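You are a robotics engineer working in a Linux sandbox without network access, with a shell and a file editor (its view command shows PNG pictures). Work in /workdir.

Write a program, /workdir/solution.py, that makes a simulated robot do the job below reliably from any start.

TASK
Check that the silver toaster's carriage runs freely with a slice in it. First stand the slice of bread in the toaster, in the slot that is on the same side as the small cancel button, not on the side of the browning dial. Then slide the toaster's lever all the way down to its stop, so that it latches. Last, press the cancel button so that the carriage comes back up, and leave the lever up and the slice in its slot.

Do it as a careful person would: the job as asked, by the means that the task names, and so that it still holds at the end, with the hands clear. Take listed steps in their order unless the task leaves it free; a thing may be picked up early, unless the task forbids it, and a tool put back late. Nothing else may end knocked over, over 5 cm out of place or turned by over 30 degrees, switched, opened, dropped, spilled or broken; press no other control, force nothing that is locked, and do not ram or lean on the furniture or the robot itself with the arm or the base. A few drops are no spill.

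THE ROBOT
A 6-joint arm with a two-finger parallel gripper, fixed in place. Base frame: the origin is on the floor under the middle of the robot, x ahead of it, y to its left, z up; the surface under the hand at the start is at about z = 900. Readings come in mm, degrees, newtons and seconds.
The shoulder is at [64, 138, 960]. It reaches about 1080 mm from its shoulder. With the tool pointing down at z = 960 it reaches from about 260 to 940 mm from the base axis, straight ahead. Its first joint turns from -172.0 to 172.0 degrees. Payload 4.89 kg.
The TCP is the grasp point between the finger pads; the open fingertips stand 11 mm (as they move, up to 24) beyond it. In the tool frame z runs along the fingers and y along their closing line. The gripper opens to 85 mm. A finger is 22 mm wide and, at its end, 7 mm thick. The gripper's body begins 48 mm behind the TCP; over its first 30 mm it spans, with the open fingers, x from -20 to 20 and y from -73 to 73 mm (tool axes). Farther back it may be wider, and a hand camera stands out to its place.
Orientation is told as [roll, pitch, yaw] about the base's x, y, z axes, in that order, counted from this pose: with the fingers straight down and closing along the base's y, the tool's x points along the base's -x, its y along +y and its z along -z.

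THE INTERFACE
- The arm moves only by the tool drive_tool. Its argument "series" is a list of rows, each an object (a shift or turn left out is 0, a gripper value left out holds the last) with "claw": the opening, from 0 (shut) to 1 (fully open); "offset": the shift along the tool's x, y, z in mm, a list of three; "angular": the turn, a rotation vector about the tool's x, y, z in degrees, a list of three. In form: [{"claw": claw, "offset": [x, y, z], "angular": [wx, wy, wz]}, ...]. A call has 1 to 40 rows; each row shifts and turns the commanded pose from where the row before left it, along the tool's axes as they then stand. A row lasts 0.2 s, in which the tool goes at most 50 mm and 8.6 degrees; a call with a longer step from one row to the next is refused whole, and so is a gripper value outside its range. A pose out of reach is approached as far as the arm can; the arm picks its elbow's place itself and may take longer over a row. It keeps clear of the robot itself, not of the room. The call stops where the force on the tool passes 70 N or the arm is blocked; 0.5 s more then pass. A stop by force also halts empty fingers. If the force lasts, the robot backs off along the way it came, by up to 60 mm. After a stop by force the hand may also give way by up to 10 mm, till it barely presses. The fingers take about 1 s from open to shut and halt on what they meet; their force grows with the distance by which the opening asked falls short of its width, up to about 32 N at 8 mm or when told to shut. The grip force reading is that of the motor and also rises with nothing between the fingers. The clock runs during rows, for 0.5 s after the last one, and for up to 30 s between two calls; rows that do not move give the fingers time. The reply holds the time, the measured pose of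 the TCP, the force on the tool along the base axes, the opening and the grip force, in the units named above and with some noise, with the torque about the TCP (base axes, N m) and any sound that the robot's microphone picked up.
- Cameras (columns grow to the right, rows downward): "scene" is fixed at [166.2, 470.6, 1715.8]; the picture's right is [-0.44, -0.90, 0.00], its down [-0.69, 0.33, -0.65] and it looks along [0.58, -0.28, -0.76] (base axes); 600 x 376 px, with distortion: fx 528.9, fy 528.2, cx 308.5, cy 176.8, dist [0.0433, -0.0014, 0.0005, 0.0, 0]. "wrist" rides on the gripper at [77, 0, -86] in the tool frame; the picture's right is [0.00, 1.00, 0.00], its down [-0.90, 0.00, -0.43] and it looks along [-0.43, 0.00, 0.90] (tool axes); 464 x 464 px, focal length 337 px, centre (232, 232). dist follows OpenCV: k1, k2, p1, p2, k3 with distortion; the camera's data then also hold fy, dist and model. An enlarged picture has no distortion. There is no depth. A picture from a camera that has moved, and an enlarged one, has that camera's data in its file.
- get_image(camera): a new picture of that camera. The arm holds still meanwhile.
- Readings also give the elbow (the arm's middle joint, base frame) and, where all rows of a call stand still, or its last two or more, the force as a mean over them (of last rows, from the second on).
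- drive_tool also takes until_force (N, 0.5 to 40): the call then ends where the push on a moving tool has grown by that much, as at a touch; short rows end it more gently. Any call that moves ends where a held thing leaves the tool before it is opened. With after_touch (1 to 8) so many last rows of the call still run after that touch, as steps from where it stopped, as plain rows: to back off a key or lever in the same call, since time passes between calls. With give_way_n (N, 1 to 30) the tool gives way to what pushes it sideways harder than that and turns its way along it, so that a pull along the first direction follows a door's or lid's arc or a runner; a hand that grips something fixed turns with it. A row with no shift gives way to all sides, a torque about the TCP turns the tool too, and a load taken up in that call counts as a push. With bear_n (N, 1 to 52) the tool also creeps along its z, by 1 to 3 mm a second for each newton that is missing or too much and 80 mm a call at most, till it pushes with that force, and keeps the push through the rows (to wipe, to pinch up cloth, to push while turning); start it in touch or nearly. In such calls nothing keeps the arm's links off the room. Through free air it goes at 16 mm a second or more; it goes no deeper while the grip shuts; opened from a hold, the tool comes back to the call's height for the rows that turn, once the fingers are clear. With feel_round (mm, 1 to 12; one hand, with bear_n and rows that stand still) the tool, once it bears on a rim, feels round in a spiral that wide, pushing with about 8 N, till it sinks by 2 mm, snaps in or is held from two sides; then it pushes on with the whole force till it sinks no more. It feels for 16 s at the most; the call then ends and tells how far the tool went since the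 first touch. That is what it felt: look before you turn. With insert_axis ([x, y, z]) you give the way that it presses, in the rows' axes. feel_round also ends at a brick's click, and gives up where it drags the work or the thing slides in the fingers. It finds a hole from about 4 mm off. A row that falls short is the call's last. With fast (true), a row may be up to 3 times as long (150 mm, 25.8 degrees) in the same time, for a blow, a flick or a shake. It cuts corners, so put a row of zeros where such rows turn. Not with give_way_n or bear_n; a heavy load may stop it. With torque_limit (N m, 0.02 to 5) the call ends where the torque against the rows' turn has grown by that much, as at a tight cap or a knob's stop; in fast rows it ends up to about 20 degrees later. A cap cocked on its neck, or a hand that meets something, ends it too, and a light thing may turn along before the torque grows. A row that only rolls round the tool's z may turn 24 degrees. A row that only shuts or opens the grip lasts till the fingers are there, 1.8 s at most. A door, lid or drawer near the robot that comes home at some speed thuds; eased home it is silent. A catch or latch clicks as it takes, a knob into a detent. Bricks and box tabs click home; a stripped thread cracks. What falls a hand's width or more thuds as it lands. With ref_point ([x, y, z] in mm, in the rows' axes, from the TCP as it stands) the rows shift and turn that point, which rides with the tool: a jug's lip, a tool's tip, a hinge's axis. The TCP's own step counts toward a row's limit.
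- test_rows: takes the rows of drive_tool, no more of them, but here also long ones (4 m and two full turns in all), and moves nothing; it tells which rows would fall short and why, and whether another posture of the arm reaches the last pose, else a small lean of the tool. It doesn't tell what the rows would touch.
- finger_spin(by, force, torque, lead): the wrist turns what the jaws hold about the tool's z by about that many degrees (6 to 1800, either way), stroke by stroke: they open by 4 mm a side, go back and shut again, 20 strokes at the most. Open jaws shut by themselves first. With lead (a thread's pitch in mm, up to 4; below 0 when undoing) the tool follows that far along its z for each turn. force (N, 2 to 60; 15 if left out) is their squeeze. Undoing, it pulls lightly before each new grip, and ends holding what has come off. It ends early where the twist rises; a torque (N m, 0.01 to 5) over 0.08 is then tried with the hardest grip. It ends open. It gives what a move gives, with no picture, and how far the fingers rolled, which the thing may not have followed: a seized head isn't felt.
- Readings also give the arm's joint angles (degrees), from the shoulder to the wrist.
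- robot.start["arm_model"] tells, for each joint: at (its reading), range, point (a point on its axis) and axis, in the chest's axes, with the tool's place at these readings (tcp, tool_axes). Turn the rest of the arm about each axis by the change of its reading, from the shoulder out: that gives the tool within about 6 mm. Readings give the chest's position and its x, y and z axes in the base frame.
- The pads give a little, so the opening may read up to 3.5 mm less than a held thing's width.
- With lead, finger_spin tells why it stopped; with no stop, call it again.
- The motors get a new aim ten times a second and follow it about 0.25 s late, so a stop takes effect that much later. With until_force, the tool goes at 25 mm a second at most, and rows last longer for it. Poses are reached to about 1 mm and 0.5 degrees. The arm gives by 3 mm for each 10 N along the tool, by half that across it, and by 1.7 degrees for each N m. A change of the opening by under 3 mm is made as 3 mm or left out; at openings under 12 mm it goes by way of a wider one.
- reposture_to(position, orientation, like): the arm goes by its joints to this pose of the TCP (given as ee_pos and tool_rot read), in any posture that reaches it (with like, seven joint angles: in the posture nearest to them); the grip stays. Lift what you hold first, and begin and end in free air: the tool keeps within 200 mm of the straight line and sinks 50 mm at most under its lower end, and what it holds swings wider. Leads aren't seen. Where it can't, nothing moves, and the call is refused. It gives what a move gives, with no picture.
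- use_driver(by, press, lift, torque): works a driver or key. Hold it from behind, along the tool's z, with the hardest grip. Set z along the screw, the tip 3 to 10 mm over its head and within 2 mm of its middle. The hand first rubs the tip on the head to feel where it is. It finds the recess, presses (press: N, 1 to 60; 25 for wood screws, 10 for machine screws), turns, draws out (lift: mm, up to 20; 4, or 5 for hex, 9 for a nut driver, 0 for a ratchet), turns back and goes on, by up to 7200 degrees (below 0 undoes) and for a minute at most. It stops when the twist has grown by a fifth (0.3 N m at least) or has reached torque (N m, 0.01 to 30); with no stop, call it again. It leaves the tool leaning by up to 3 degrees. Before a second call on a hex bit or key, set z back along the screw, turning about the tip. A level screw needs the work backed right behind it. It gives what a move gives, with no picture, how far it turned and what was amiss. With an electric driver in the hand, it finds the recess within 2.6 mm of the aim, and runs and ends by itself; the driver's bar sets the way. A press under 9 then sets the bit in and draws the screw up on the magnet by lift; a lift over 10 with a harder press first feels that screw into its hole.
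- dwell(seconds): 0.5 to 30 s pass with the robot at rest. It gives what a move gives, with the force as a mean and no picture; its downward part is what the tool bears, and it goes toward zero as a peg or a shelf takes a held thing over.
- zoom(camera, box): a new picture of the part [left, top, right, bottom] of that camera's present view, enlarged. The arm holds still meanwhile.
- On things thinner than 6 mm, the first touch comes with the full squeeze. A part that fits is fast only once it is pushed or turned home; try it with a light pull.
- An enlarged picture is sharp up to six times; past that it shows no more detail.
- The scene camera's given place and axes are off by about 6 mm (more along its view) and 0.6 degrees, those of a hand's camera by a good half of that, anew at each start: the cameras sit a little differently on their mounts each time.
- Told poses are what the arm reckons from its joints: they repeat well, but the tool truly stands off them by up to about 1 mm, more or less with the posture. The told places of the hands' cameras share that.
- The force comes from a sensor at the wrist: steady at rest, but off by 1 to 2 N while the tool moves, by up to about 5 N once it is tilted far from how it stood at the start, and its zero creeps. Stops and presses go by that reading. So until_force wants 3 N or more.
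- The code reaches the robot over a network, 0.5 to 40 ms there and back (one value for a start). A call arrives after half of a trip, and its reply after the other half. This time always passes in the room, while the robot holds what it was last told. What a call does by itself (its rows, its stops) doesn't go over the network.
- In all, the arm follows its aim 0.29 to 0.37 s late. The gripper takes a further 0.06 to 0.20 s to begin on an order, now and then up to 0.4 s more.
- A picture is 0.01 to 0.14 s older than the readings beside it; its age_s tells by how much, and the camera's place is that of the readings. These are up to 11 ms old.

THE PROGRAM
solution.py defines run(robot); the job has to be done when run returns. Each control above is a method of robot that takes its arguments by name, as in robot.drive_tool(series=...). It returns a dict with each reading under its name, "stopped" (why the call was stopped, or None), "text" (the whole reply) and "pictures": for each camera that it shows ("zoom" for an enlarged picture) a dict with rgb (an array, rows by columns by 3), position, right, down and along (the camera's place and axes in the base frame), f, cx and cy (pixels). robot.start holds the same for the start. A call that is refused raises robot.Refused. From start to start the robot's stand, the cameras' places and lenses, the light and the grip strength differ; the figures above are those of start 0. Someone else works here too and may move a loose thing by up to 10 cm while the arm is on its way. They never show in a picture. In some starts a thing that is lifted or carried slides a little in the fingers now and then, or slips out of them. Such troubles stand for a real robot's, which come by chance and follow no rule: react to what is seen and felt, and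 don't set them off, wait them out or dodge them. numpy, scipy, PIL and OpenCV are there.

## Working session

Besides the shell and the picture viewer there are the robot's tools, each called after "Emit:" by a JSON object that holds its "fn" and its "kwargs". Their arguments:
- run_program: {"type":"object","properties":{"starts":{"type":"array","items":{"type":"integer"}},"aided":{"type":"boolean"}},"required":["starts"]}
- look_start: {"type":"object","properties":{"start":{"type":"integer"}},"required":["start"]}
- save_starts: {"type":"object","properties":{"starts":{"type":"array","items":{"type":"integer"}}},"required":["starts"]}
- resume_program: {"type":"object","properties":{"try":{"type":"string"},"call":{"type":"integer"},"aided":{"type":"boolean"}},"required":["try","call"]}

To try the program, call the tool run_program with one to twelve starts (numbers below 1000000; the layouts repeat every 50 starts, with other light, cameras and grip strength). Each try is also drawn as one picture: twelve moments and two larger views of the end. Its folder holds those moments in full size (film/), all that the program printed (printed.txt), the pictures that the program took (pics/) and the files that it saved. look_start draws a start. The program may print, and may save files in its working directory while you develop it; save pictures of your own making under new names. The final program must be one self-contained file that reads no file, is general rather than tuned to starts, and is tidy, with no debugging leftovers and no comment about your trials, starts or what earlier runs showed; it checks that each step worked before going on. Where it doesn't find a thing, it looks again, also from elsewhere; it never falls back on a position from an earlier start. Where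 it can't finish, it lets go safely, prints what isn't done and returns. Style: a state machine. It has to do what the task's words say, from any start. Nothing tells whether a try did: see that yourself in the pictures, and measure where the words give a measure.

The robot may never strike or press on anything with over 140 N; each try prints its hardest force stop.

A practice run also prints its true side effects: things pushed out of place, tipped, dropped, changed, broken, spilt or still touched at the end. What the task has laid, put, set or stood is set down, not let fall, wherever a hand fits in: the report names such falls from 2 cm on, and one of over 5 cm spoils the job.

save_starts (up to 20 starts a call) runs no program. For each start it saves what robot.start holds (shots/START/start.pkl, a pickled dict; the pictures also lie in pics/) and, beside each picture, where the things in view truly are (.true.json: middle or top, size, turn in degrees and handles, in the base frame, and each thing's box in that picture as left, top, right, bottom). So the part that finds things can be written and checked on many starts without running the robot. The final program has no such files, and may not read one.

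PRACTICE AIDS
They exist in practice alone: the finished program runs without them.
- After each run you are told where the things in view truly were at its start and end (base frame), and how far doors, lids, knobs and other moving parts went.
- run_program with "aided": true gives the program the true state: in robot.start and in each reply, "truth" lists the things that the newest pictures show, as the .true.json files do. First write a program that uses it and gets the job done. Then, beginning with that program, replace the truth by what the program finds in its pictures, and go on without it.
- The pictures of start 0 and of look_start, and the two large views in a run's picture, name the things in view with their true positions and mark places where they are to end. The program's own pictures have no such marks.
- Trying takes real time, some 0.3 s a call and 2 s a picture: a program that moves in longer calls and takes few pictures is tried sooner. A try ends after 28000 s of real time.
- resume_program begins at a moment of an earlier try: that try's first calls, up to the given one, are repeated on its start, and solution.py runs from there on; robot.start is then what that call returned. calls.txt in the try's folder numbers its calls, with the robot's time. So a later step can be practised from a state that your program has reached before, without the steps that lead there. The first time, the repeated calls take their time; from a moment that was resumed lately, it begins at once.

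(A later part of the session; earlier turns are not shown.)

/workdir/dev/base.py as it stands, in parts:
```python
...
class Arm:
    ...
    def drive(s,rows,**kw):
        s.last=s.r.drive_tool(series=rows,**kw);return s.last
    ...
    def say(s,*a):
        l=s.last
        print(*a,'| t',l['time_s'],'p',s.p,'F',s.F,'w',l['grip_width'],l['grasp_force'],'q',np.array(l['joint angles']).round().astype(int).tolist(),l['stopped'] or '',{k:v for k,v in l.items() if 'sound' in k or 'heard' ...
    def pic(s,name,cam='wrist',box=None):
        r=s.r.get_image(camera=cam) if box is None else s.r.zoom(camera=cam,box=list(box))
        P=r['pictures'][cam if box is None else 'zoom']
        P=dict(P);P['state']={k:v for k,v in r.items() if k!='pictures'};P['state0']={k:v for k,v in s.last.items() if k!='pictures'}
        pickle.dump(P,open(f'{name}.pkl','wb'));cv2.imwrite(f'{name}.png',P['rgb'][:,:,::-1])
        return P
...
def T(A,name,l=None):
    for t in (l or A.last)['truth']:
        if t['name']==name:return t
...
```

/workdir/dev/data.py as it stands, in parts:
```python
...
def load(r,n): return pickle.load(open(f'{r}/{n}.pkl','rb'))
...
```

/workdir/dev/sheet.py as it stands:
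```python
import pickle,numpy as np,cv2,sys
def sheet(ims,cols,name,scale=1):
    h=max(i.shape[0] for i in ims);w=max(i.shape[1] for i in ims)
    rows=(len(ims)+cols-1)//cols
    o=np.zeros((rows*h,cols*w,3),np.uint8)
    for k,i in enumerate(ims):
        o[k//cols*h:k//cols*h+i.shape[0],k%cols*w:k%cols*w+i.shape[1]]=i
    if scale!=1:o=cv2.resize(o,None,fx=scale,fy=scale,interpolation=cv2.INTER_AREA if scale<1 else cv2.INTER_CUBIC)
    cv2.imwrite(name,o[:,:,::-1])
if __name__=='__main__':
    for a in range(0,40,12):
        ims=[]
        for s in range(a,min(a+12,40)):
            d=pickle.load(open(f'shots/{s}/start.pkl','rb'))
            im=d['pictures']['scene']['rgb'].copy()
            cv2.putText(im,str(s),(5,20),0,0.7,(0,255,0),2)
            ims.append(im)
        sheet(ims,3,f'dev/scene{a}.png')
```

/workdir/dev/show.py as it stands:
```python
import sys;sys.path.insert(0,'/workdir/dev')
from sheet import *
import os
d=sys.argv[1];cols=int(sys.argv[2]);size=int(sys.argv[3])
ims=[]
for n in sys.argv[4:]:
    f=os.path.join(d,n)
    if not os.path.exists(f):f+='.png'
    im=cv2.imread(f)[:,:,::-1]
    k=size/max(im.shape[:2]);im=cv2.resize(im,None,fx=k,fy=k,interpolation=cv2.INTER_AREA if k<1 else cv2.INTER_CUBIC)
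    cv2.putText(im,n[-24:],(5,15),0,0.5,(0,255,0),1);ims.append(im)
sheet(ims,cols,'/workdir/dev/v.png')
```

```bash
cd /workdir; for s in 212 213 214 215 216 217 218 219 220 221 222 223; do echo == $s; grep -A12 "^PINCH_SLICE" runs/019_start$s/log.txt | grep -E " w (9|10|11|8|12|13|14)\." | cut -c1-100; done; ls runs/019_start216 runs/019_start216/film; cat runs/019_start216/printed.txt
```

```text
== 212
  #27 t 38.9 [717.   46.6 943.3] F [ 1.2  0.  -0.5] w 14.4 0.0 [-20, 28, 0, 125, 206, 56, 68]  
  #28 t 40.2 [717.   46.6 943.3] F [ 1.2  0.  -0.3] w 9.2 1.8 [-20, 28, 0, 125, 206, 56, 68]  
  #29 t 41.3 [717.   46.6 943.3] F [ 1.2  0.2 -0.6] w 9.2 1.4 [-20, 28, 0, 125, 206, 56, 68]  
  #30 t 44.4 [ 794.6  122.9 1060.3] F [ 0.8 -0.5 -2.1] w 9.2 1.6 [5, 28, 0, 74, 119, 109, 48]  
== 213
  #27 t 39.7 [785.7 117.2 943.1] F [-0.1 -0.5  1.3] w 13.5 0.0 [-10, 35, 0, 112, 203, 65, 74]  
  #28 t 40.7 [785.7 117.2 943.1] F [ 0.  -0.3  1.2] w 9.6 2.0 [-10, 35, 0, 112, 203, 65, 74]  
  #29 t 41.8 [785.7 117.2 943.1] F [ 0.2 -0.7  1.5] w 9.6 1.9 [-10, 35, 0, 112, 203, 65, 74]  
  #30 t 45.2 [ 859.6  190.9 1060.5] F [-0.8 -0.1  1. ] w 9.6 1.1 [10, 40, 0, 55, 110, 110, 52]  
== 214
  #27 t 37.6 [752.9  84.6 943.5] F [ 1.1 -0.3 -1.1] w 13.6 0.0 [-14, 32, 0, 118, 205, 62, 72]  
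  #28 t 38.6 [752.9  84.6 943.4] F [ 0.9  0.  -1.3] w 10.5 2.1 [-14, 32, 0, 118, 205, 62, 72]  
  #29 t 39.6 [752.9  84.6 943.5] F [ 1.   0.1 -1.4] w 9.9 1.2 [-14, 32, 0, 118, 205, 62, 72]  
  #30 t 43.0 [ 828.2  157.6 1059.3] F [ 0.6  0.7 -1.8] w 9.9 0.9 [8, 34, 0, 65, 114, 110, 51]  
== 215
  #27 t 38.4 [720.  114.3 943.8] F [-0.9 -0.1  1.3] w 13.6 0.0 [-12, 29, 0, 123, 207, 61, 72]  
  #28 t 39.5 [720.  114.  943.8] F [-1.1  0.3  1.1] w 8.1 2.3 [-12, 29, 0, 123, 207, 62, 72]  
  #29 t 40.6 [720.  114.  943.8] F [-1.1  0.3  1. ] w 8.1 1.6 [-12, 29, 0, 123, 207, 62, 72]  
  #30 t 43.7 [ 795.2  193.  1060.3] F [-0.4  0.4  0. ] w 8.1 2.0 [11, 31, 0, 70, 116, 110, 52]  
== 216
  #27 t 37.6 [788.7  43.7 943.4] F [-0.9 -1.1  0.6] w 13.6 0.0 [-18, 34, 0, 112, 200, 57, 69]  
  #28 t 39.3 [788.7  43.8 943.4] F [-1.4 -1.1  0.6] w 10.9 0.1 [-18, 34, 0, 112, 200, 57, 69] stoppe
  #29 t 41.1 [788.6  43.8 943.4] F [-0.9 -0.6  0.5] w 10.0 0.2 [-18, 34, 0, 112, 200, 57, 69]  
  #41 t 65.3 [788.6  43.  943.8] F [-1.2 -0.9  1.1] w 13.6 0.1 [-18, 34, 0, 112, 201, 58, 69]  
  #42 t 66.4 [788.6  43.  943.6] F [-1.1 -0.8  0.7] w 9.2 0.0 [-18, 34, 0, 112, 200, 58, 68]  
  #43 t 67.5 [788.6  43.  943.6] F [-1.4 -0.8  0.7] w 9.2 0.0 [-18, 34, 0, 112, 200, 58, 68]  
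  #55 t 92.2 [790.1  42.7 943.6] F [-0.7 -0.6  0.7] w 14.5 0.0 [-18, 35, 0, 112, 200, 57, 68]  
  #56 t 93.3 [790.1  42.7 943.5] F [-0.9 -0.3  0.9] w 9.2 0.0 [-18, 35, 0, 112, 200, 57, 68]  
  #57 t 94.4 [790.1  42.7 943.5] F [-0.7 -0.9  0.8] w 9.2 0.0 [-18, 35, 0, 112, 200, 57, 68]  
  #69 t 119.1 [790.4  42.  942.8] F [-0.8 -0.6  0.8] w 13.6 0.1 [-18, 35, 0, 112, 200, 56, 67]  
  #70 t 120.2 [790.4  42.1 942.7] F [-1.4 -0.7  0.9] w 9.5 0.1 [-18, 35, 0, 112, 200, 57, 68]  
  #71 t 121.3 [790.4  42.1 942.7] F [-1.1 -0.7  1. ] w 9.5 0.1 [-18, 35, 0, 112, 200, 57, 68]  
== 217
  #27 t 39.0 [718.   46.6 943.4] F [ 0.6 -0.6  1.3] w 14.4 0.1 [-20, 28, 0, 124, 206, 56, 68]  
  #28 t 40.0 [718.   46.6 943.3] F [ 0.4 -0.3  1.8] w 9.3 2.2 [-20, 28, 0, 124, 206, 56, 68]  
  #29 t 41.1 [718.   46.6 943.4] F [ 0.3 -0.2  1.7] w 9.3 1.7 [-20, 28, 0, 124, 206, 56, 68]  
  #30 t 44.2 [ 793.4  123.5 1060.1] F [-0.5 -0.9 -0.9] w 9.3 1.4 [5, 28, 0, 75, 119, 109, 47]  
== 218
  #27 t 38.6 [787.6 117.7 943.8] F [ 0.4 -1.  -0.7] w 14.4 0.1 [-10, 35, 0, 112, 203, 65, 75]  
  #28 t 39.6 [787.6 117.8 943.9] F [ 0.2 -0.5 -0.4] w 9.6 1.9 [-9, 35, 0, 112, 204, 66, 75]  
  #29 t 40.7 [787.6 117.8 943.8] F [ 0.  -0.3 -0.6] w 9.3 1.6 [-9, 35, 0, 112, 204, 66, 75]  
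  #30 t 44.0 [ 862.8  192.7 1059.6] F [ 0.1 -0.3 -0.5] w 9.3 0.9 [10, 41, 0, 53, 109, 110, 52]  
== 219
  #27 t 38.7 [756.2  79.8 943.6] F [-0.4 -0.9  2.7] w 14.4 0.0 [-15, 32, 0, 118, 205, 60, 70]  
  #28 t 39.7 [756.2  79.8 943.6] F [-0.6 -1.   2.5] w 9.6 2.0 [-15, 32, 0, 118, 205, 60, 70]  
  #29 t 40.8 [756.2  79.8 943.6] F [-0.6 -0.9  2.6] w 9.6 1.4 [-15, 32, 0, 118, 205, 60, 70]  
  #30 t 43.9 [ 830.6  156.1 1059.6] F [-0.2 -0.7 -0.3] w 9.6 1.0 [8, 34, 0, 64, 114, 110, 49]  
== 220
  #27 t 37.3 [720.  117.3 944.1] F [-2.8  0.2  4.7] w 14.4 0.1 [-11, 30, 0, 123, 208, 63, 73]  
  #28 t 38.4 [719.8 117.1 942.8] F [-2.6  0.3  5.4] w 9.2 2.6 [-11, 30, 0, 123, 208, 63, 73]  
  #29 t 39.4 [719.8 117.1 942.8] F [-2.5  0.3  5.7] w 9.2 1.4 [-11, 30, 0, 123, 208, 63, 73]  
  #30 t 42.7 [ 792.8  192.3 1060.6] F [-2.3 -0.5  0.9] w 8.8 1.0 [11, 30, 0, 70, 116, 110, 52]  
== 221
  #32 t 46.7 [792.1  48.  943.8] F [-0.9  3.4 -1.7] w 14.5 0.0 [-17, 35, 0, 111, 199, 57, 68]  
  #33 t 47.7 [792.1  48.  943.7] F [-0.9  3.2 -1.6] w 9.6 2.0 [-17, 35, 0, 111, 199, 57, 68]  
  #34 t 48.7 [792.1  48.  943.7] F [-0.7  3.6 -1.5] w 9.6 1.9 [-17, 35, 0, 111, 199, 57, 68]  
  #35 t 51.9 [ 866.5  125.5 1060. ] F [-0.7  0.  -0.6] w 9.3 1.7 [5, 38, 0, 58, 114, 109, 46]  
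== 222
  #27 t 37.2 [716.8  44.8 943.1] F [-0.7  1.   4.1] w 13.7 0.0 [-20, 28, 0, 124, 206, 56, 67]  
  #28 t 38.4 [716.8  44.9 943. ] F [-0.7  1.1  3.9] w 9.5 1.6 [-20, 28, 0, 124, 206, 56, 67]  
  #29 t 39.5 [716.8  44.8 943. ] F [-0.6  1.1  4.1] w 9.5 1.3 [-20, 28, 0, 124, 206, 56, 67]  
  #30 t 42.5 [ 792.7  122.1 1060.5] F [-0.5 -0.1 -0.8] w 9.5 1.2 [5, 28, 0, 75, 119, 109, 48]  
== 223
  #27 t 36.8 [787.7 113.9 943.5] F [ 1.3 -0.7  2.2] w 13.6 0.1 [-10, 35, 0, 112, 203, 64, 74]  
  #28 t 37.8 [787.7 113.9 943.5] F [ 1.  -0.5  2.8] w 8.4 2.6 [-10, 35, 0, 112, 203, 64, 74]  
  #29 t 38.8 [787.7 113.9 943.5] F [ 1.2 -0.6  2.4] w 8.0 1.9 [-10, 35, 0, 112, 203, 64, 74]  
  #30 t 41.8 [ 861.6  187.5 1059.8] F [ 0.7 -1.3  0.2] w 9.2 0.1 [10, 40, 0, 54, 110, 110, 52] stopp
runs/019_start216:
calls.txt
film
film.png
log.txt
p01.pkl
p01.png
p02.pkl
p02.png
p03.pkl
p03.png
p04.pkl
p04.png
p05.pkl
p05.png
p06.pkl
p06.png
p07.pkl
p07.png
p08.pkl
p08.png
p09.pkl
p09.png
p10.pkl
p10.png
p11.pkl
p11.png
p12.pkl
p12.png
p13.pkl
p13.png
p14.pkl
p14.png
p15.pkl
p15.png
p16.pkl
p16.png
p17.pkl
p17.png
p18.pkl
p18.png
pics
printed.txt
solution.py

runs/019_start216/film:
00_0s.png
01_6s.png
02_20s.png
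03_36s.png
04_51s.png
05_64s.png
06_83s.png
07_96s.png
08_110s.png
09_125s.png
10_142s.png
11_151s.png
Stopped: too many attempts at PINCH_SLICE. Not done: standing the slice in its slot; latching the lever; releasing the lever with the cancel button.
finT cheT finP insS sliS insS pinS insS pinS insS pinS insS pinS insS sliS insS
```

```bash
cd /workdir; cat runs/019_start223/log.txt | cut -c1-240 | sed -n '/^PINCH/,$p'; python3 - <<'E'
import json,glob
for s in [0,1,2,16,23,21]:
    f=glob.glob(f'shots/{s}/pics/*scene*.true.json')
    d=json.load(open(f[0]))
    L=d if isinstance(d,list) else d.get('things',d)
    for t in L:
        if 'bread' in json.dumps(t) or 'slice' in json.dumps(t): print(s,t)
E
```

```text
PINCH_SLICE
    lane ([820.2 110.5 225.2], -93.04, 21.46)
  #23 t 28.1 [ 752.5  101.  1031.4] F [1.4 0.2 1.9] w 38.4 0.0 [-12, 21, 0, 116, 193, 62, 72]  
  #24 p09 wrist
    fit_slice ([842.8 137.5 226.   -7.   20.1], 0.48)
  #25 t 32.3 [751.  100.6 940.7] F [1.5 0.  2.1] w 38.4 0.1 [-12, 32, 0, 118, 206, 62, 72]  
  #26 t 35.5 [794.8 116.7 952.2] F [ 1.4 -0.3  1.2] w 38.4 0.0 [-10, 34, 0, 110, 201, 64, 74]  
  #27 t 36.8 [787.7 113.9 943.5] F [ 1.3 -0.7  2.2] w 13.6 0.1 [-10, 35, 0, 112, 203, 64, 74]  
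  #28 t 37.8 [787.7 113.9 943.5] F [ 1.  -0.5  2.8] w 8.4 2.6 [-10, 35, 0, 112, 203, 64, 74]  
  #29 t 38.8 [787.7 113.9 943.5] F [ 1.2 -0.6  2.4] w 8.0 1.9 [-10, 35, 0, 112, 203, 64, 74]  
LIFT_SLICE
    lane ([820.2 110.5 225.2], -93.04, 21.46)
  #30 t 41.8 [ 861.6  187.5 1059.8] F [ 0.7 -1.3  0.2] w 9.2 0.1 [10, 40, 0, 54, 110, 110, 52] stopped in row 12: the held thing left the tool; the commanded pose is now the measured one 
  #31 t 60.3 [796.2 122.8 966.4] F [ 0.8 -0.6  1.7] w 9.2 0.1 [-7, 29, 0, 107, 183, 72, 68]  
  #32 t 62.0 [787.6 113.6 943.5] F [ 1.6 -0.6  3. ] w 8.8 0.1 [-10, 35, 0, 112, 203, 64, 74]  
  #33 t 63.4 [787.6 113.6 943.8] F [ 1.8 -0.4  3. ] w 37.6 0.2 [-10, 35, 0, 112, 203, 64, 74]  
  #34 t 64.4 [787.6 113.6 943.7] F [ 1.9 -0.5  3. ] w 37.6 0.1 [-10, 35, 0, 112, 203, 64, 74]  
  #35 t 67.4 [ 752.3  100.8 1066. ] F [ 1.9 -0.2  1.1] w 38.0 0.1 [-12, 18, 0, 114, 187, 62, 72]  
  #36 t 70.5 [ 704.    83.1 1096.5] F [ 1.6 -0.6  1.5] w 38.0 0.1 [-16, 8, 0, 120, 183, 59, 70]  
  #37 t 74.2 [ 704.9   83.1 1176.1] F [ 1.  -0.1  1.4] w 38.0 0.0 [-16, 2, 0, 113, 170, 59, 70]  
0 {'name': 'slice of bread', 'centre': [820.0, 183.0, 913.0], 'corners': [[816.0, 114.0, 909.0], [888.0, 180.0, 910.0], [821.0, 251.0, 913.0], [751.0, 176.0, 917.0]], 'top_z': 919.0, 'box': [259, 137, 323, 185]}
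1 {'name': 'slice of bread', 'centre': [890.0, 112.0, 913.0], 'corners': [[887.0, 44.0, 909.0], [958.0, 109.0, 910.0], [892.0, 181.0, 913.0], [822.0, 105.0, 917.0]], 'top_z': 919.0, 'box': [301, 130, 354, 167]}
2 {'name': 'slice of bread', 'centre': [820.0, 112.0, 913.0], 'corners': [[816.0, 44.0, 909.0], [888.0, 109.0, 910.0], [821.0, 181.0, 913.0], [751.0, 105.0, 917.0]], 'top_z': 919.0, 'box': [252, 201, 314, 239]}
16 {'name': 'slice of bread', 'centre': [891.0, 112.0, 913.0], 'corners': [[887.0, 44.0, 909.0], [958.0, 109.0, 910.0], [892.0, 180.0, 913.0], [822.0, 105.0, 917.0]], 'top_z': 919.0, 'box': [246, 173, 295, 205]}
23 {'name': 'slice of bread', 'centre': [891.0, 183.0, 913.0], 'corners': [[887.0, 114.0, 909.0], [958.0, 180.0, 910.0], [892.0, 251.0, 913.0], [822.0, 176.0, 917.0]], 'top_z': 919.0, 'box': [231, 152, 289, 194]}
21 {'name': 'slice of bread', 'centre': [891.0, 112.0, 913.0], 'corners': [[887.0, 44.0, 909.0], [958.0, 109.0, 910.0], [892.0, 180.0, 913.0], [822.0, 105.0, 917.0]], 'top_z': 919.0, 'box': [230, 168, 282, 202]}
```

```bash
cd /workdir; python3 dev/show.py runs/019_start216 3 500 p08 p09 p10 p11 film/03_36s.png film/04_51s.png; cp dev/v.png dev/v1.png; ls runs/019_start223/film runs/019_start212/film; cat runs/019_start216/calls.txt | sed -n 25,34p | cut -c1-400
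```

```text
runs/019_start212/film:
00_0s.png
01_0s.png
02_6s.png
03_13s.png
04_21s.png
05_37s.png
06_44s.png
07_56s.png
08_61s.png
09_69s.png
10_82s.png
11_85s.png

runs/019_start223/film:
00_0s.png
01_0s.png
02_6s.png
03_12s.png
04_19s.png
05_28s.png
06_36s.png
07_42s.png
08_60s.png
09_67s.png
10_74s.png
11_74s.png
25 33.3 s drive_tool
26 36.4 s drive_tool
27 37.6 s drive_tool
28 39.3 s drive_tool
29 41.1 s drive_tool
30 42.4 s drive_tool
31 43.5 s drive_tool
32 45.2 s drive_tool
33 46.9 s drive_tool
34 46.9 s test_rows
```

View /workdir/dev/v1.png

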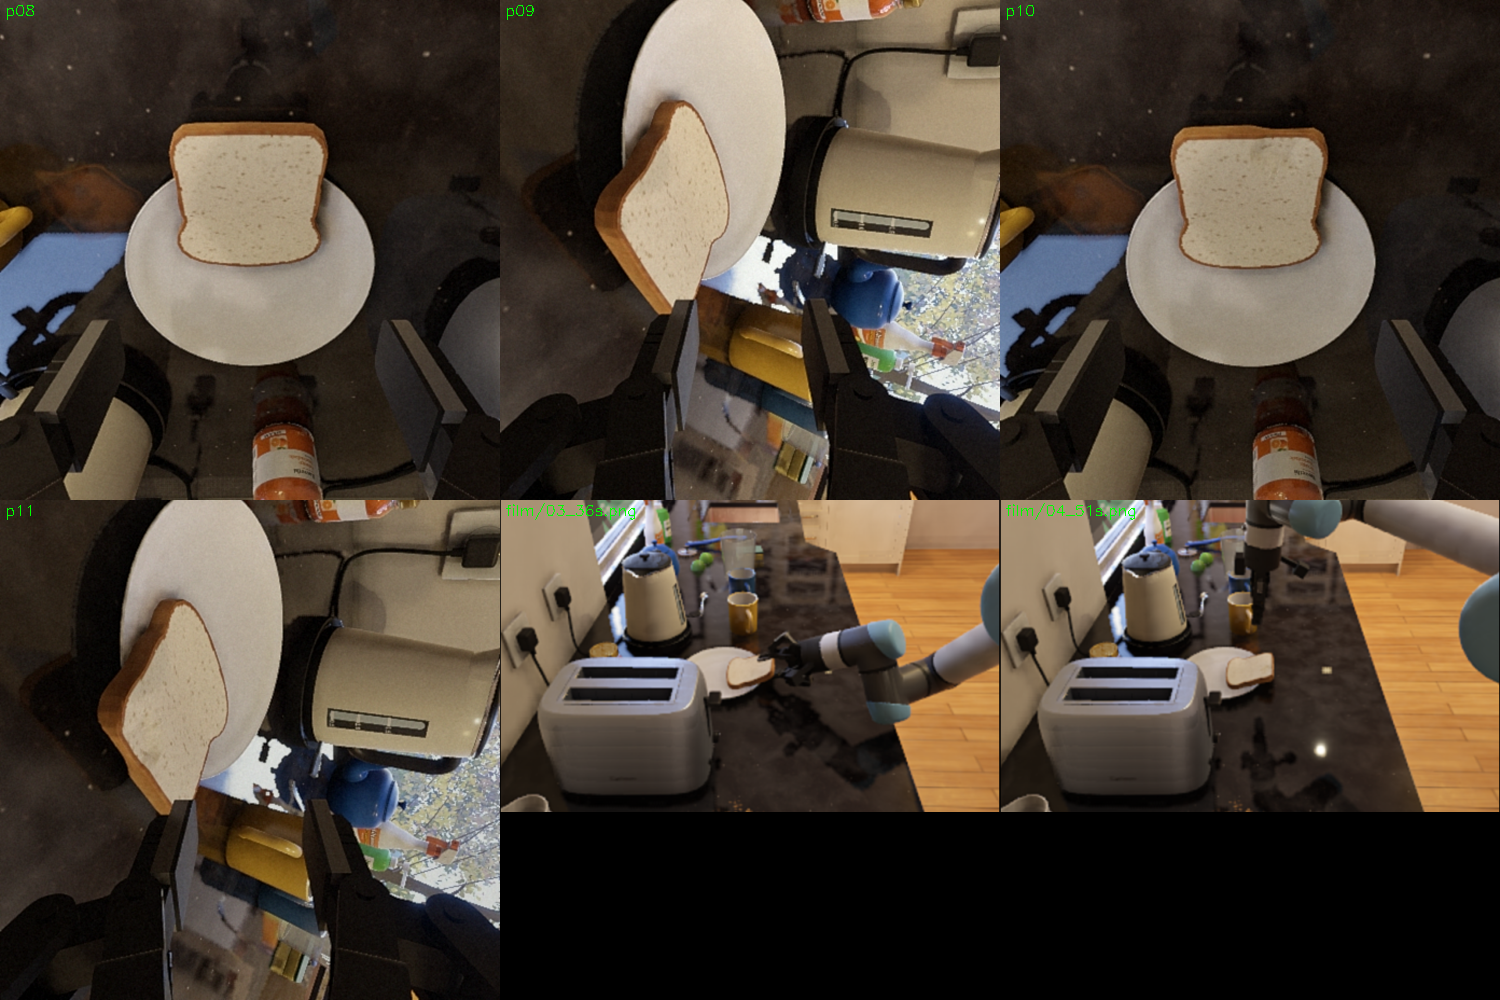

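View /workdir/runs/019_start223/film.png

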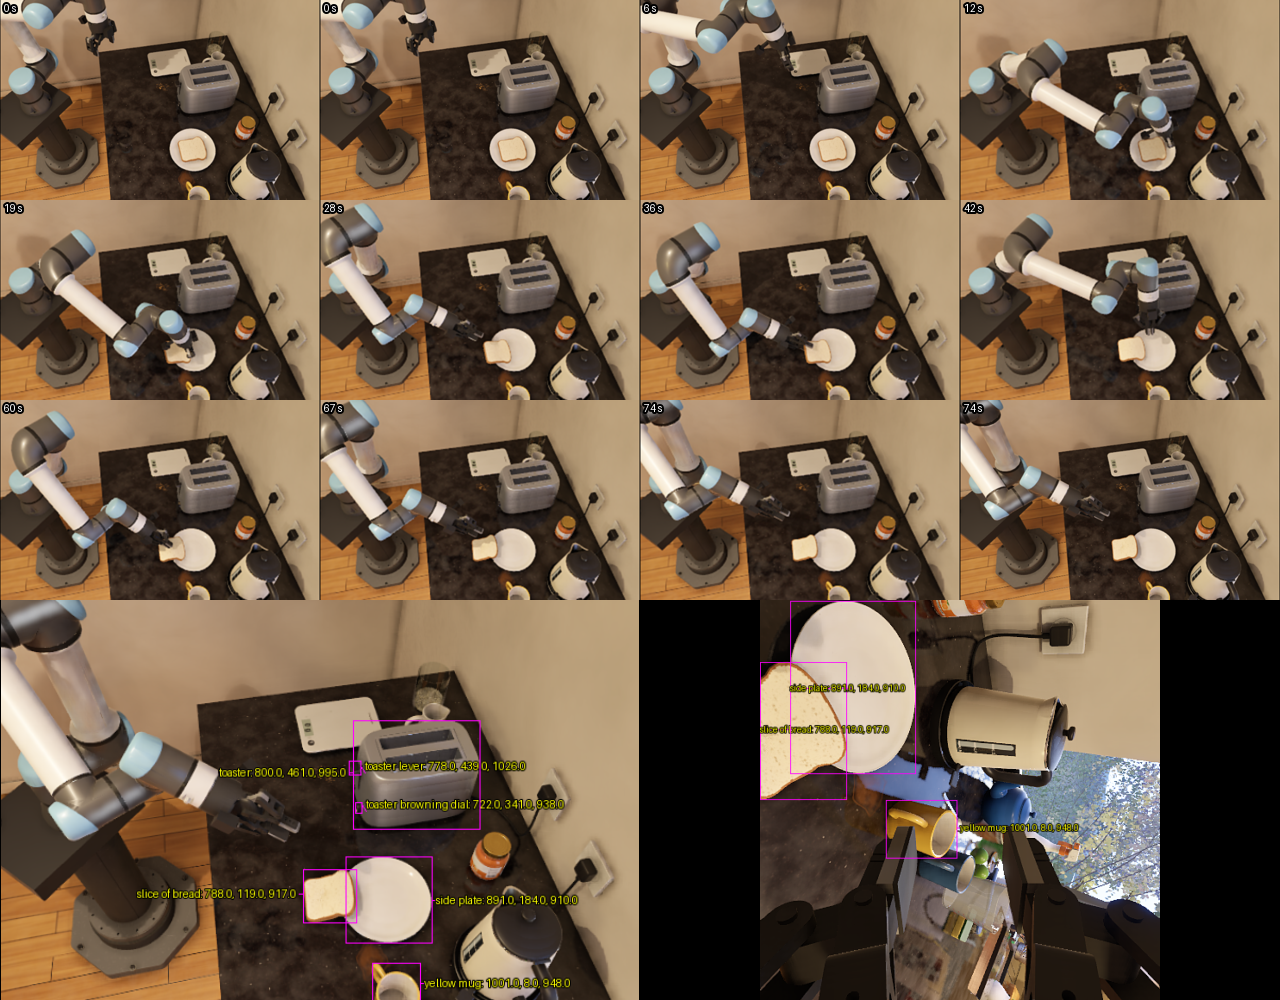

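```bash
cd /workdir; cat dev/base.py | head -120; ls dev
```

```text
import numpy as np, cv2, pickle, os, time
from scipy.spatial.transform import Rotation as Rot
np.set_printoptions(precision=1,suppress=True,linewidth=200)
R0=np.diag([-1.,1.,-1.])
Z=np.array([0,0,1.])
def unit(v):
    v=np.asarray(v,float);return v/np.linalg.norm(v)
def rmat(rpy): return Rot.from_euler('xyz',rpy,degrees=True).as_matrix()@R0
def rpy(R): return Rot.from_matrix(R@R0).as_euler('xyz',degrees=True)
def frame(z,x=None,y=None):
    z=unit(z)
    if x is not None:
        y=unit(np.cross(z,x));x=np.cross(y,z)
    else:
        x=unit(np.cross(y,z));y=np.cross(z,x)
    return np.column_stack([x,y,z])
CAMP=np.array([77,0,-86.]);CAMR=np.array([[0,1,0],[-0.903,0,-0.43],[-0.43,0,0.903]]).T
def look_pose(target,direction,dist,camside):
    """tool pose so that wrist cam looks at target along direction; camside = rough direction of tool x"""
    a=unit(direction);right=unit(np.cross(a,camside));down=np.cross(a,right)
    Rc=np.column_stack([right,down,a]);R=Rc@CAMR.T
    R=frame(R[:,2],x=R[:,0])
    return np.asarray(target)-a*dist-R@CAMP,R
class Arm:
    def __init__(s,robot):
        s.r=robot;s.last=robot.start;s.n=0
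    @property
    def p(s): return np.array(s.last['ee_pos'],float)
    @property
    def R(s): return rmat(s.last['tool_rot'])
    @property
    def F(s): return np.array(s.last['contact_force'],float)
    def rows(s,p,R,step=45,astep=8,p0=None,R0_=None):
        p0=s.p if p0 is None else p0;Ra=s.R if R0_ is None else R0_
        rv=Rot.from_matrix(Ra.T@R).as_rotvec()
        n=int(max(1,np.ceil(np.linalg.norm(p-p0)/step),np.ceil(np.degrees(np.linalg.norm(rv))/astep)))
        out=[]
        for i in range(n):
            Ri=Ra@Rot.from_rotvec(rv*i/n).as_matrix()
            out.append({'offset':(Ri.T@(p-p0)/n).tolist(),'angular':np.degrees(rv/n).tolist()})
        return out
    def drive(s,rows,**kw):
        s.last=s.r.drive_tool(series=rows,**kw);return s.last
    def go(s,p,R=None,claw=None,step=45,astep=8,tag='',**kw):
        R=s.R if R is None else R;p=np.asarray(p,float)
        rows=s.rows(p,R,step,astep)
        if claw is not None: rows[0]['claw']=claw
        for i in range(0,len(rows),40):
            s.drive(rows[i:i+40],**kw)
            if s.last['stopped']:break
        s.say(tag,'err',s.p-p,round(np.degrees(Rot.from_matrix(s.R.T@R).magnitude()),1))
        return s.last
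    def claw(s,c,tag='claw'):
        s.drive([{'claw':c}]);s.say(tag)
    def say(s,*a):
        l=s.last
        print(*a,'| t',l['time_s'],'p',s.p,'F',s.F,'w',l['grip_width'],l['grasp_force'],'q',np.array(l['joint angles']).round().astype(int).tolist(),l['stopped'] or '',{k:v for k,v in l.items() if 'sound' in k or 'heard' in k} or '')
    def pic(s,name,cam='wrist',box=None):
        r=s.r.get_image(camera=cam) if box is None else s.r.zoom(camera=cam,box=list(box))
        P=r['pictures'][cam if box is None else 'zoom']
        P=dict(P);P['state']={k:v for k,v in r.items() if k!='pictures'};P['state0']={k:v for k,v in s.last.items() if k!='pictures'}
        pickle.dump(P,open(f'{name}.pkl','wb'));cv2.imwrite(f'{name}.png',P['rgb'][:,:,::-1])
        return P
def proj(P,X):
    d=np.asarray(X,float)-P['position'];z=d@P['along'];x=d@P['right']/z;y=d@P['down']/z
    if P.get('dist') is not None:
        k=P['dist'];r2=x*x+y*y;g=1+k[0]*r2+k[1]*r2*r2+k[4]*r2**3
        x,y=x*g+2*k[2]*x*y+k[3]*(r2+2*x*x),y*g+k[2]*(r2+2*y*y)+2*k[3]*x*y
    return np.stack([P['cx']+P['f']*x,P['cy']+P.get('fy',P['f'])*y],-1)
def box_at(P,X,half):
    c=proj(P,X);h,w=P['rgb'].shape[:2]
    return [int(max(0,c[0]-half)),int(max(0,c[1]-half)),int(min(w,c[0]+half)),int(min(h,c[1]+half))]
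def tiplen(w):
    y=w/2-4.9;return 11+0.94*(np.sqrt(57.15**2-y*y)-43)
def T(A,name,l=None):
    for t in (l or A.last)['truth']:
        if t['name']==name:return t
def rot(ax,deg): return Rot.from_rotvec(unit(ax)*np.radians(deg)).as_matrix()
cosd=lambda a:np.cos(np.radians(a));sind=lambda a:np.sin(np.radians(a))
M.pkl
a1.py
a2.py
a3.py
base.py
data.py
e1.py
e2.py
e3.py
e4.py
e5.py
e6.py
e7.py
e8.py
f1.py
f2.py
f3.py
g1.py
g2.py
g3.py
g4.py
g5.py
k1.py
kin.py
scene0.png
scene12.png
scene24.png
scene36.png
sheet.py
show.py
sol.py
tab.py
trace.py
v.png
v1.png
v2.png
vis.py
vis2.py
vis3.py
w0.png
```

```bash
cd /workdir; cat > dev/e9.py <<'E'
def run(robot):
    A=Arm(robot);A.say('start')
    r=A.drive([{'claw':9.5/85}]);A.say('grip');print(r['text'])
    A.drive([{},{}]);A.say('wait')
    A.pic('a',box=(130,230,330,430))
    print(T(A,'slice of bread'))
E
cat dev/base.py dev/e9.py > solution.py
```

```text
(no output)
```

Emit:
{"fn": "resume_program", "kwargs": {"try": "runs/019_start216", "call": 27, "aided": true}}

```text
start 216: the program ran to its end; ended at 41 s after 3 calls; force stops 0; side effects: bread is still touched; toaster lever was not taken as far as it goes; picture: runs/020_start216/film.png
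truly, at the start (base frame, mm): slice of bread middle [890.0, 112.0, 913.0]; toaster lever middle [778.0, 369.0, 1026.0], slid to -0.0 (shut 0.0, open 76.0); toaster cancel button middle [682.0, 315.0, 938.0], slid to -0.0 (shut 0.0, open 2.0); kitchen scale tare button middle [505.0, 385.0, 919.0], slid to -0.0 (shut 0.0, open 2.0)
truly, at the end (base frame, mm): slice of bread middle [845.0, 66.0, 921.0]; toaster lever middle [778.0, 369.0, 1026.0], slid to -0.0 (shut 0.0, open 76.0); toaster cancel button middle [682.0, 315.0, 938.0], slid to -0.0 (shut 0.0, open 2.0); side plate middle [891.0, 113.0, 910.0], turned -45.0 degrees; toaster browning dial middle [722.0, 270.0, 938.0], turned to 100.0 degrees (shut 0.0, open 250.0); yellow mug middle [1001.0, -63.0, 948.0], turned 155.0 degrees; kettle switch middle [1125.0, 12.0, 938.0], turned to 0.0 degrees (shut 0.0, open 14.0); toaster middle [800.0, 390.0, 995.0], turned -45.0 degrees; orange marmalade jar middle [1039.0, 318.0, 951.0], turned -45.0 degrees; kettle base middle [1154.0, 119.0, 911.0], turned -45.0 degrees; lid middle [1039.0, 318.0, 999.0], turned -45.0 degrees; kettle middle [1176.0, 97.0, 1014.0], turned -45.0 degrees; blue mug middle [1122.0, -169.0, 948.0], turned 155.0 degrees; kettle lid middle [1157.0, 117.0, 1115.0], turned to -0.0 degrees (shut 0.0, open 82.0)
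truly, parts that move: toaster lever slides from 0 (shut) to 76 (open) mm: -0 at the start, -0 to -0 on the way, -0 at the end; toaster cancel button slides from 0 (shut) to 2 (open) mm: -0 at the start, -0 to -0 on the way, -0 at the end; kitchen scale tare button slides from 0 (shut) to 2 (open) mm: -0 at the start, -0 to -0 on the way, -0 at the end; toaster browning dial turns from 0 (shut) to 250 (open) degrees: 100 at the start, 100 to 100 on the way, 100 at the end; kettle lid turns from 0 (shut) to 82 (open) degrees: -0 at the start, -0 to -0 on the way, -0 at the end; kettle switch turns from 0 (shut) to 14 (open) degrees: 0 at the start, 0 to 0 on the way, 0 at the end
start | t 37.6 p [788.7  43.7 943.4] F [-0.9 -1.1  0.6] w 13.6 0.0 q [-18, 34, 0, 112, 200, 57, 69]  
grip | t 39.3 p [788.7  43.8 943.4] F [-1.4 -1.1  0.6] w 10.9 0.1 q [-18, 34, 0, 112, 200, 57, 69] stopped in row 1: the held thing left the tool; the commanded pose is now the measured one 
time_s: 39.3
ee_pos: [788.7, 43.8, 943.4]
tool_rot: [60.1, 0.4, -69.4]
contact_force: [-1.4, -1.1, 0.6]
mean force: [-0.96, -1.15, 0.58]
moment: [0.03, -0.02, 0.1]
grip_width: 10.9
grasp_force: 0.1
joint angles: [-17.8, 34.4, 0.0, 112.0, 200.1, 57.2, 68.7]
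elbow: [291.0, -67.0, 1311.1]
joints allow a turn about the tool's z of: [100.0, -240.0]
chest position: [-0.1, -0.1, 959.9]
chest axes: [[1.0, 0.0, 0.0], [0.0, 1.0, 0.0], [0.0, 0.0, 1.0]]
stopped in row 1: the held thing left the tool; the commanded pose is now the measured one
wait | t 41.1 p [788.6  43.8 943.4] F [-1.1 -1.   0.4] w 10.0 0.1 q [-18, 34, 0, 112, 200, 57, 69]  
{'name': 'slice of bread', 'centre': [845.0, 66.0, 921.0], 'corners': [[839.0, -2.0, 930.0], [913.0, 62.0, 916.0], [845.0, 133.0, 913.0], [779.0, 60.0, 939.0]], 'top_z': 946.0}
```

```bash
cd /workdir; cat > dev/e9.py <<'E'
def run(robot):
    A=Arm(robot);A.say('start')
    r=A.drive([{'claw':9.5/85,'offset':[0,0,0.2]}]);A.say('grip')
    print(robot.test_rows(series=[{}]).keys())
    for i in range(14):
        r=robot.get_image(camera='wrist');print(r.get('time_s'),r.get('grip_width'),r.get('grasp_force'));time.sleep(0.05)
    A.drive([{},{}]);A.say('wait')
E
cat dev/base.py dev/e9.py > solution.py
```

```text
(no output)
```

Emit:
{"fn": "resume_program", "kwargs": {"try": "runs/019_start216", "call": 27, "aided": true}}

```text
start 216: the program ran to its end; ended at 42 s after 17 calls; force stops 0; side effects: bread is still touched; toaster lever was not taken as far as it goes; picture: runs/021_start216/film.png
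truly, at the start (base frame, mm): slice of bread middle [890.0, 112.0, 913.0]; toaster lever middle [778.0, 369.0, 1026.0], slid to -0.0 (shut 0.0, open 76.0); toaster cancel button middle [682.0, 315.0, 938.0], slid to -0.0 (shut 0.0, open 2.0); kitchen scale tare button middle [505.0, 385.0, 919.0], slid to -0.0 (shut 0.0, open 2.0)
truly, at the end (base frame, mm): slice of bread middle [845.0, 66.0, 921.0]; toaster lever middle [778.0, 369.0, 1026.0], slid to -0.0 (shut 0.0, open 76.0); toaster cancel button middle [682.0, 315.0, 938.0], slid to -0.0 (shut 0.0, open 2.0); side plate middle [891.0, 113.0, 910.0], turned -45.0 degrees; toaster browning dial middle [722.0, 270.0, 938.0], turned to 100.0 degrees (shut 0.0, open 250.0); yellow mug middle [1001.0, -63.0, 948.0], turned 155.0 degrees; kettle switch middle [1125.0, 12.0, 938.0], turned to 0.0 degrees (shut 0.0, open 14.0); toaster middle [800.0, 390.0, 995.0], turned -45.0 degrees; orange marmalade jar middle [1039.0, 318.0, 951.0], turned -45.0 degrees; kettle base middle [1154.0, 119.0, 911.0], turned -45.0 degrees; lid middle [1039.0, 318.0, 999.0], turned -45.0 degrees; kettle middle [1176.0, 97.0, 1014.0], turned -45.0 degrees; blue mug middle [1122.0, -169.0, 948.0], turned 155.0 degrees; kettle lid middle [1157.0, 117.0, 1115.0], turned to -0.0 degrees (shut 0.0, open 82.0)
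truly, parts that move: toaster lever slides from 0 (shut) to 76 (open) mm: -0 at the start, -0 to -0 on the way, -0 at the end; toaster cancel button slides from 0 (shut) to 2 (open) mm: -0 at the start, -0 to -0 on the way, -0 at the end; kitchen scale tare button slides from 0 (shut) to 2 (open) mm: -0 at the start, -0 to -0 on the way, -0 at the end; toaster browning dial turns from 0 (shut) to 250 (open) degrees: 100 at the start, 100 to 100 on the way, 100 at the end; kettle switch turns from 0 (shut) to 14 (open) degrees: 0 at the start, 0 to 0 on the way, 0 at the end; kettle lid turns from 0 (shut) to 82 (open) degrees: -0 at the start, -0 to -0 on the way, -0 at the end
start | t 37.6 p [788.7  43.7 943.4] F [-0.9 -1.1  0.6] w 13.6 0.0 q [-18, 34, 0, 112, 200, 57, 69]  
grip | t 39.3 p [788.7  43.8 943.4] F [-1.4 -1.1  0.6] w 10.9 0.1 q [-18, 34, 0, 112, 200, 57, 69] stopped in row 1: the held thing left the tool; the commanded pose is now the measured one 
dict_keys(['stopped', 'text', 'every row is in reach', 'truth', 'pictures'])
None None None
None None None
None None None
None None None
None None None
None None None
None None None
None None None
None None None
None None None
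None None None
None None None
None None None
None None None
wait | t 41.6 p [788.6  43.8 943.4] F [-0.9 -1.2  0.4] w 10.0 0.1 q [-18, 34, 0, 112, 200, 57, 69]
```

```bash
cd /workdir; cat > dev/e9.py <<'E'
def run(robot):
    A=Arm(robot);A.say('start')
    A.pic('a00')
    r=A.drive([{'claw':9.5/85,'offset':[1.5,0,0]}]);A.say('grip')
    for i in range(11):
        P=A.pic('a%02d'%(i+1));time.sleep(0.06)
    A.drive([{},{}]);A.say('wait')
E
cat dev/base.py dev/e9.py > solution.py
```

```text
(no output)
```

Emit:
{"fn": "resume_program", "kwargs": {"try": "runs/019_start216", "call": 27}}

```text
start 216: the program ran to its end; ended at 42 s after 14 calls; force stops 0; side effects: bread is still touched; toaster lever was not taken as far as it goes; picture: runs/022_start216/film.png
truly, at the start (base frame, mm): slice of bread middle [890.0, 112.0, 913.0]; toaster lever middle [778.0, 369.0, 1026.0], slid to -0.0 (shut 0.0, open 76.0); toaster cancel button middle [682.0, 315.0, 938.0], slid to -0.0 (shut 0.0, open 2.0); kitchen scale tare button middle [505.0, 385.0, 919.0], slid to -0.0 (shut 0.0, open 2.0)
truly, at the end (base frame, mm): slice of bread middle [845.0, 67.0, 921.0]; toaster lever middle [778.0, 369.0, 1026.0], slid to -0.0 (shut 0.0, open 76.0); toaster cancel button middle [682.0, 315.0, 938.0], slid to -0.0 (shut 0.0, open 2.0); side plate middle [891.0, 113.0, 910.0], turned -45.0 degrees; toaster browning dial middle [722.0, 270.0, 938.0], turned to 100.0 degrees (shut 0.0, open 250.0); yellow mug middle [1001.0, -63.0, 948.0], turned 155.0 degrees; kettle switch middle [1125.0, 12.0, 938.0], turned to 0.0 degrees (shut 0.0, open 14.0); toaster middle [800.0, 390.0, 995.0], turned -45.0 degrees; orange marmalade jar middle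 [1039.0, 318.0, 951.0], turned -45.0 degrees; kettle base middle [1154.0, 119.0, 911.0], turned -45.0 degrees; lid middle [1039.0, 318.0, 999.0], turned -45.0 degrees; kettle middle [1176.0, 97.0, 1014.0], turned -45.0 degrees; blue mug middle [1122.0, -169.0, 948.0], turned 155.0 degrees; kettle lid middle [1157.0, 117.0, 1115.0], turned to -0.0 degrees (shut 0.0, open 82.0)
truly, parts that move: toaster lever slides from 0 (shut) to 76 (open) mm: -0 at the start, -0 to -0 on the way, -0 at the end; toaster cancel button slides from 0 (shut) to 2 (open) mm: -0 at the start, -0 to -0 on the way, -0 at the end; kitchen scale tare button slides from 0 (shut) to 2 (open) mm: -0 at the start, -0 to -0 on the way, -0 at the end; toaster browning dial turns from 0 (shut) to 250 (open) degrees: 100 at the start, 100 to 100 on the way, 100 at the end; kettle switch turns from 0 (shut) to 14 (open) degrees: 0 at the start, 0 to 0 on the way, 0 at the end; kettle lid turns from 0 (shut) to 82 (open) degrees: -0 at the start, -0 to -0 on the way, -0 at the end
start | t 37.6 p [788.7  43.7 943.4] F [-0.9 -1.1  0.6] w 13.6 0.0 q [-18, 34, 0, 112, 200, 57, 69]  
grip | t 39.4 p [788.4  45.5 943.4] F [-1.1 -1.1  0.7] w 10.0 0.1 q [-18, 34, 0, 112, 200, 57, 69] stopped in row 1: the held thing left the tool; the commanded pose is now the measured one 
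wait | t 41.6 p [788.4  45.5 943.3] F [-1.4 -1.2  0.5] w 10.0 0.0 q [-18, 34, 0, 112, 200, 57, 69]
```

```bash
cd /workdir; cat > dev/crop.py <<'E'
import sys;sys.path.insert(0,'/workdir/dev')
from sheet import *
import os
d=sys.argv[1];cols=int(sys.argv[2]);size=int(sys.argv[3]);l,t,r,b=map(int,sys.argv[4].split(','))
ims=[]
for n in sys.argv[5:]:
    f=os.path.join(d,n)
    if not os.path.exists(f):f+='.png'
    im=cv2.imread(f)[t:b,l:r,::-1]
    k=size/max(im.shape[:2]);im=cv2.resize(im,None,fx=k,fy=k,interpolation=cv2.INTER_CUBIC)
    cv2.putText(im,n[-24:],(5,15),0,0.5,(0,255,0),1);ims.append(im)
sheet(ims,cols,'/workdir/dev/v.png')
E
python3 dev/crop.py runs 3 450 130,170,330,370 022_start216/a00 022_start216/a01 022_start216/a11
```

```text
(no output)
```

View /workdir/dev/v.png

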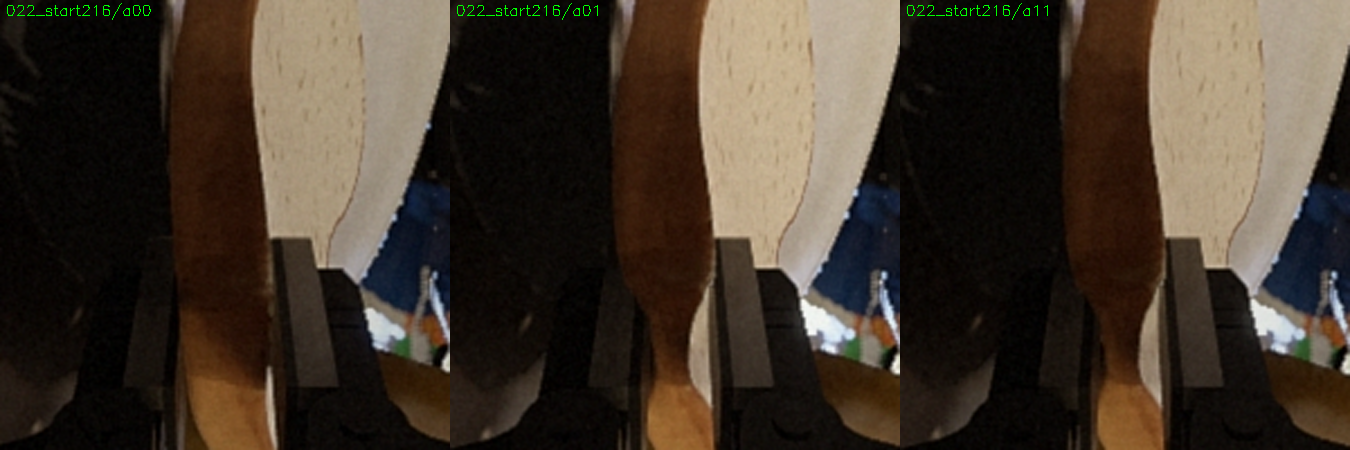

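```bash
cd /workdir; cat > dev/e9.py <<'E'
def run(robot):
    A=Arm(robot)
    def c(w):
        t=A.last['time_s'];A.drive([{'claw':w/85}]);a=(round(A.last['time_s']-t,1),A.last['grip_width'],A.last['grasp_force'],'LEFT' if A.last['stopped'] else '')
        A.drive([{}]);return a,(A.last['grip_width'],A.last['grasp_force'])
    for w in (13,12,11.5,11,10.5,10,9.5,9):
        c(20);print(w,c(w))
    A.pic('a')
E
cat dev/base.py dev/e9.py > solution.py
```

```text
(no output)
```

Emit:
{"fn": "resume_program", "kwargs": {"try": "runs/019_start216", "call": 27}}

```text
start 216: the program ran to its end; ended at 70 s after 33 calls; force stops 0; side effects: bread is still touched; toaster lever was not taken as far as it goes; picture: runs/023_start216/film.png
truly, at the start (base frame, mm): slice of bread middle [890.0, 112.0, 913.0]; toaster lever middle [778.0, 369.0, 1026.0], slid to -0.0 (shut 0.0, open 76.0); toaster cancel button middle [682.0, 315.0, 938.0], slid to -0.0 (shut 0.0, open 2.0); kitchen scale tare button middle [505.0, 385.0, 919.0], slid to -0.0 (shut 0.0, open 2.0)
truly, at the end (base frame, mm): slice of bread middle [847.0, 66.0, 920.0]; toaster lever middle [778.0, 369.0, 1026.0], slid to -0.0 (shut 0.0, open 76.0); toaster cancel button middle [682.0, 315.0, 938.0], slid to -0.0 (shut 0.0, open 2.0); side plate middle [891.0, 113.0, 910.0], turned -45.0 degrees; toaster browning dial middle [722.0, 270.0, 938.0], turned to 100.0 degrees (shut 0.0, open 250.0); yellow mug middle [1001.0, -63.0, 948.0], turned 155.0 degrees; kettle switch middle [1125.0, 12.0, 938.0], turned to 0.0 degrees (shut 0.0, open 14.0); toaster middle [800.0, 390.0, 995.0], turned -45.0 degrees; orange marmalade jar middle [1039.0, 318.0, 951.0],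 turned -45.0 degrees; kettle base middle [1154.0, 119.0, 911.0], turned -45.0 degrees; lid middle [1039.0, 318.0, 999.0], turned -45.0 degrees; kettle middle [1176.0, 97.0, 1014.0], turned -45.0 degrees; blue mug middle [1122.0, -169.0, 948.0], turned 155.0 degrees; kettle lid middle [1157.0, 117.0, 1115.0], turned to -0.0 degrees (shut 0.0, open 82.0)
truly, parts that move: toaster lever slides from 0 (shut) to 76 (open) mm: -0 at the start, -0 to -0 on the way, -0 at the end; toaster cancel button slides from 0 (shut) to 2 (open) mm: -0 at the start, -0 to -0 on the way, -0 at the end; kitchen scale tare button slides from 0 (shut) to 2 (open) mm: -0 at the start, -0 to -0 on the way, -0 at the end; toaster browning dial turns from 0 (shut) to 250 (open) degrees: 100 at the start, 100 to 100 on the way, 100 at the end; kettle switch turns from 0 (shut) to 14 (open) degrees: 0 at the start, 0 to 0 on the way, 0 at the end; kettle lid turns from 0 (shut) to 82 (open) degrees: -0 at the start, -0 to -0 on the way, -0 at the end
13 ((1.1, 12.8, 0.2, ''), (12.8, 0.2))
12 ((1.1, 12.1, 0.6, ''), (12.1, 0.3))
11.5 ((1.1, 11.2, 1.1, ''), (11.2, 0.1))
11 ((1.1, 11.6, 0.5, ''), (11.6, 1.2))
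10.5 ((1.1, 11.2, 1.0, ''), (10.9, 0.3))
10 ((1.1, 10.4, 1.3, ''), (10.4, 1.6))
9.5 ((1.1, 9.5, 1.5, ''), (9.5, 1.4))
9 ((1.3, 9.5, 1.8, ''), (9.5, 1.2))
```

```bash
cd /workdir; cat > dev/e9.py <<'E'
def run(robot):
    A=Arm(robot)
    def c(w):
        t=A.last['time_s'];A.drive([{'claw':w/85}]);return '%.1f/%.1f/%.1f%s'%(A.last['time_s']-t,A.last['grip_width'],A.last['grasp_force'],'L' if A.last['stopped'] else '')
    for a,b in ((20,10),(20,9.5),(16,9.5),(14,10.5),(14,10),(14,9.5)):
        out=[]
        for i in range(14):
            c(a);out.append(c(b))
        print(a,b,' '.join(out))
    A.pic('a')
E
cat dev/base.py dev/e9.py > solution.py
```

```text
(no output)
```

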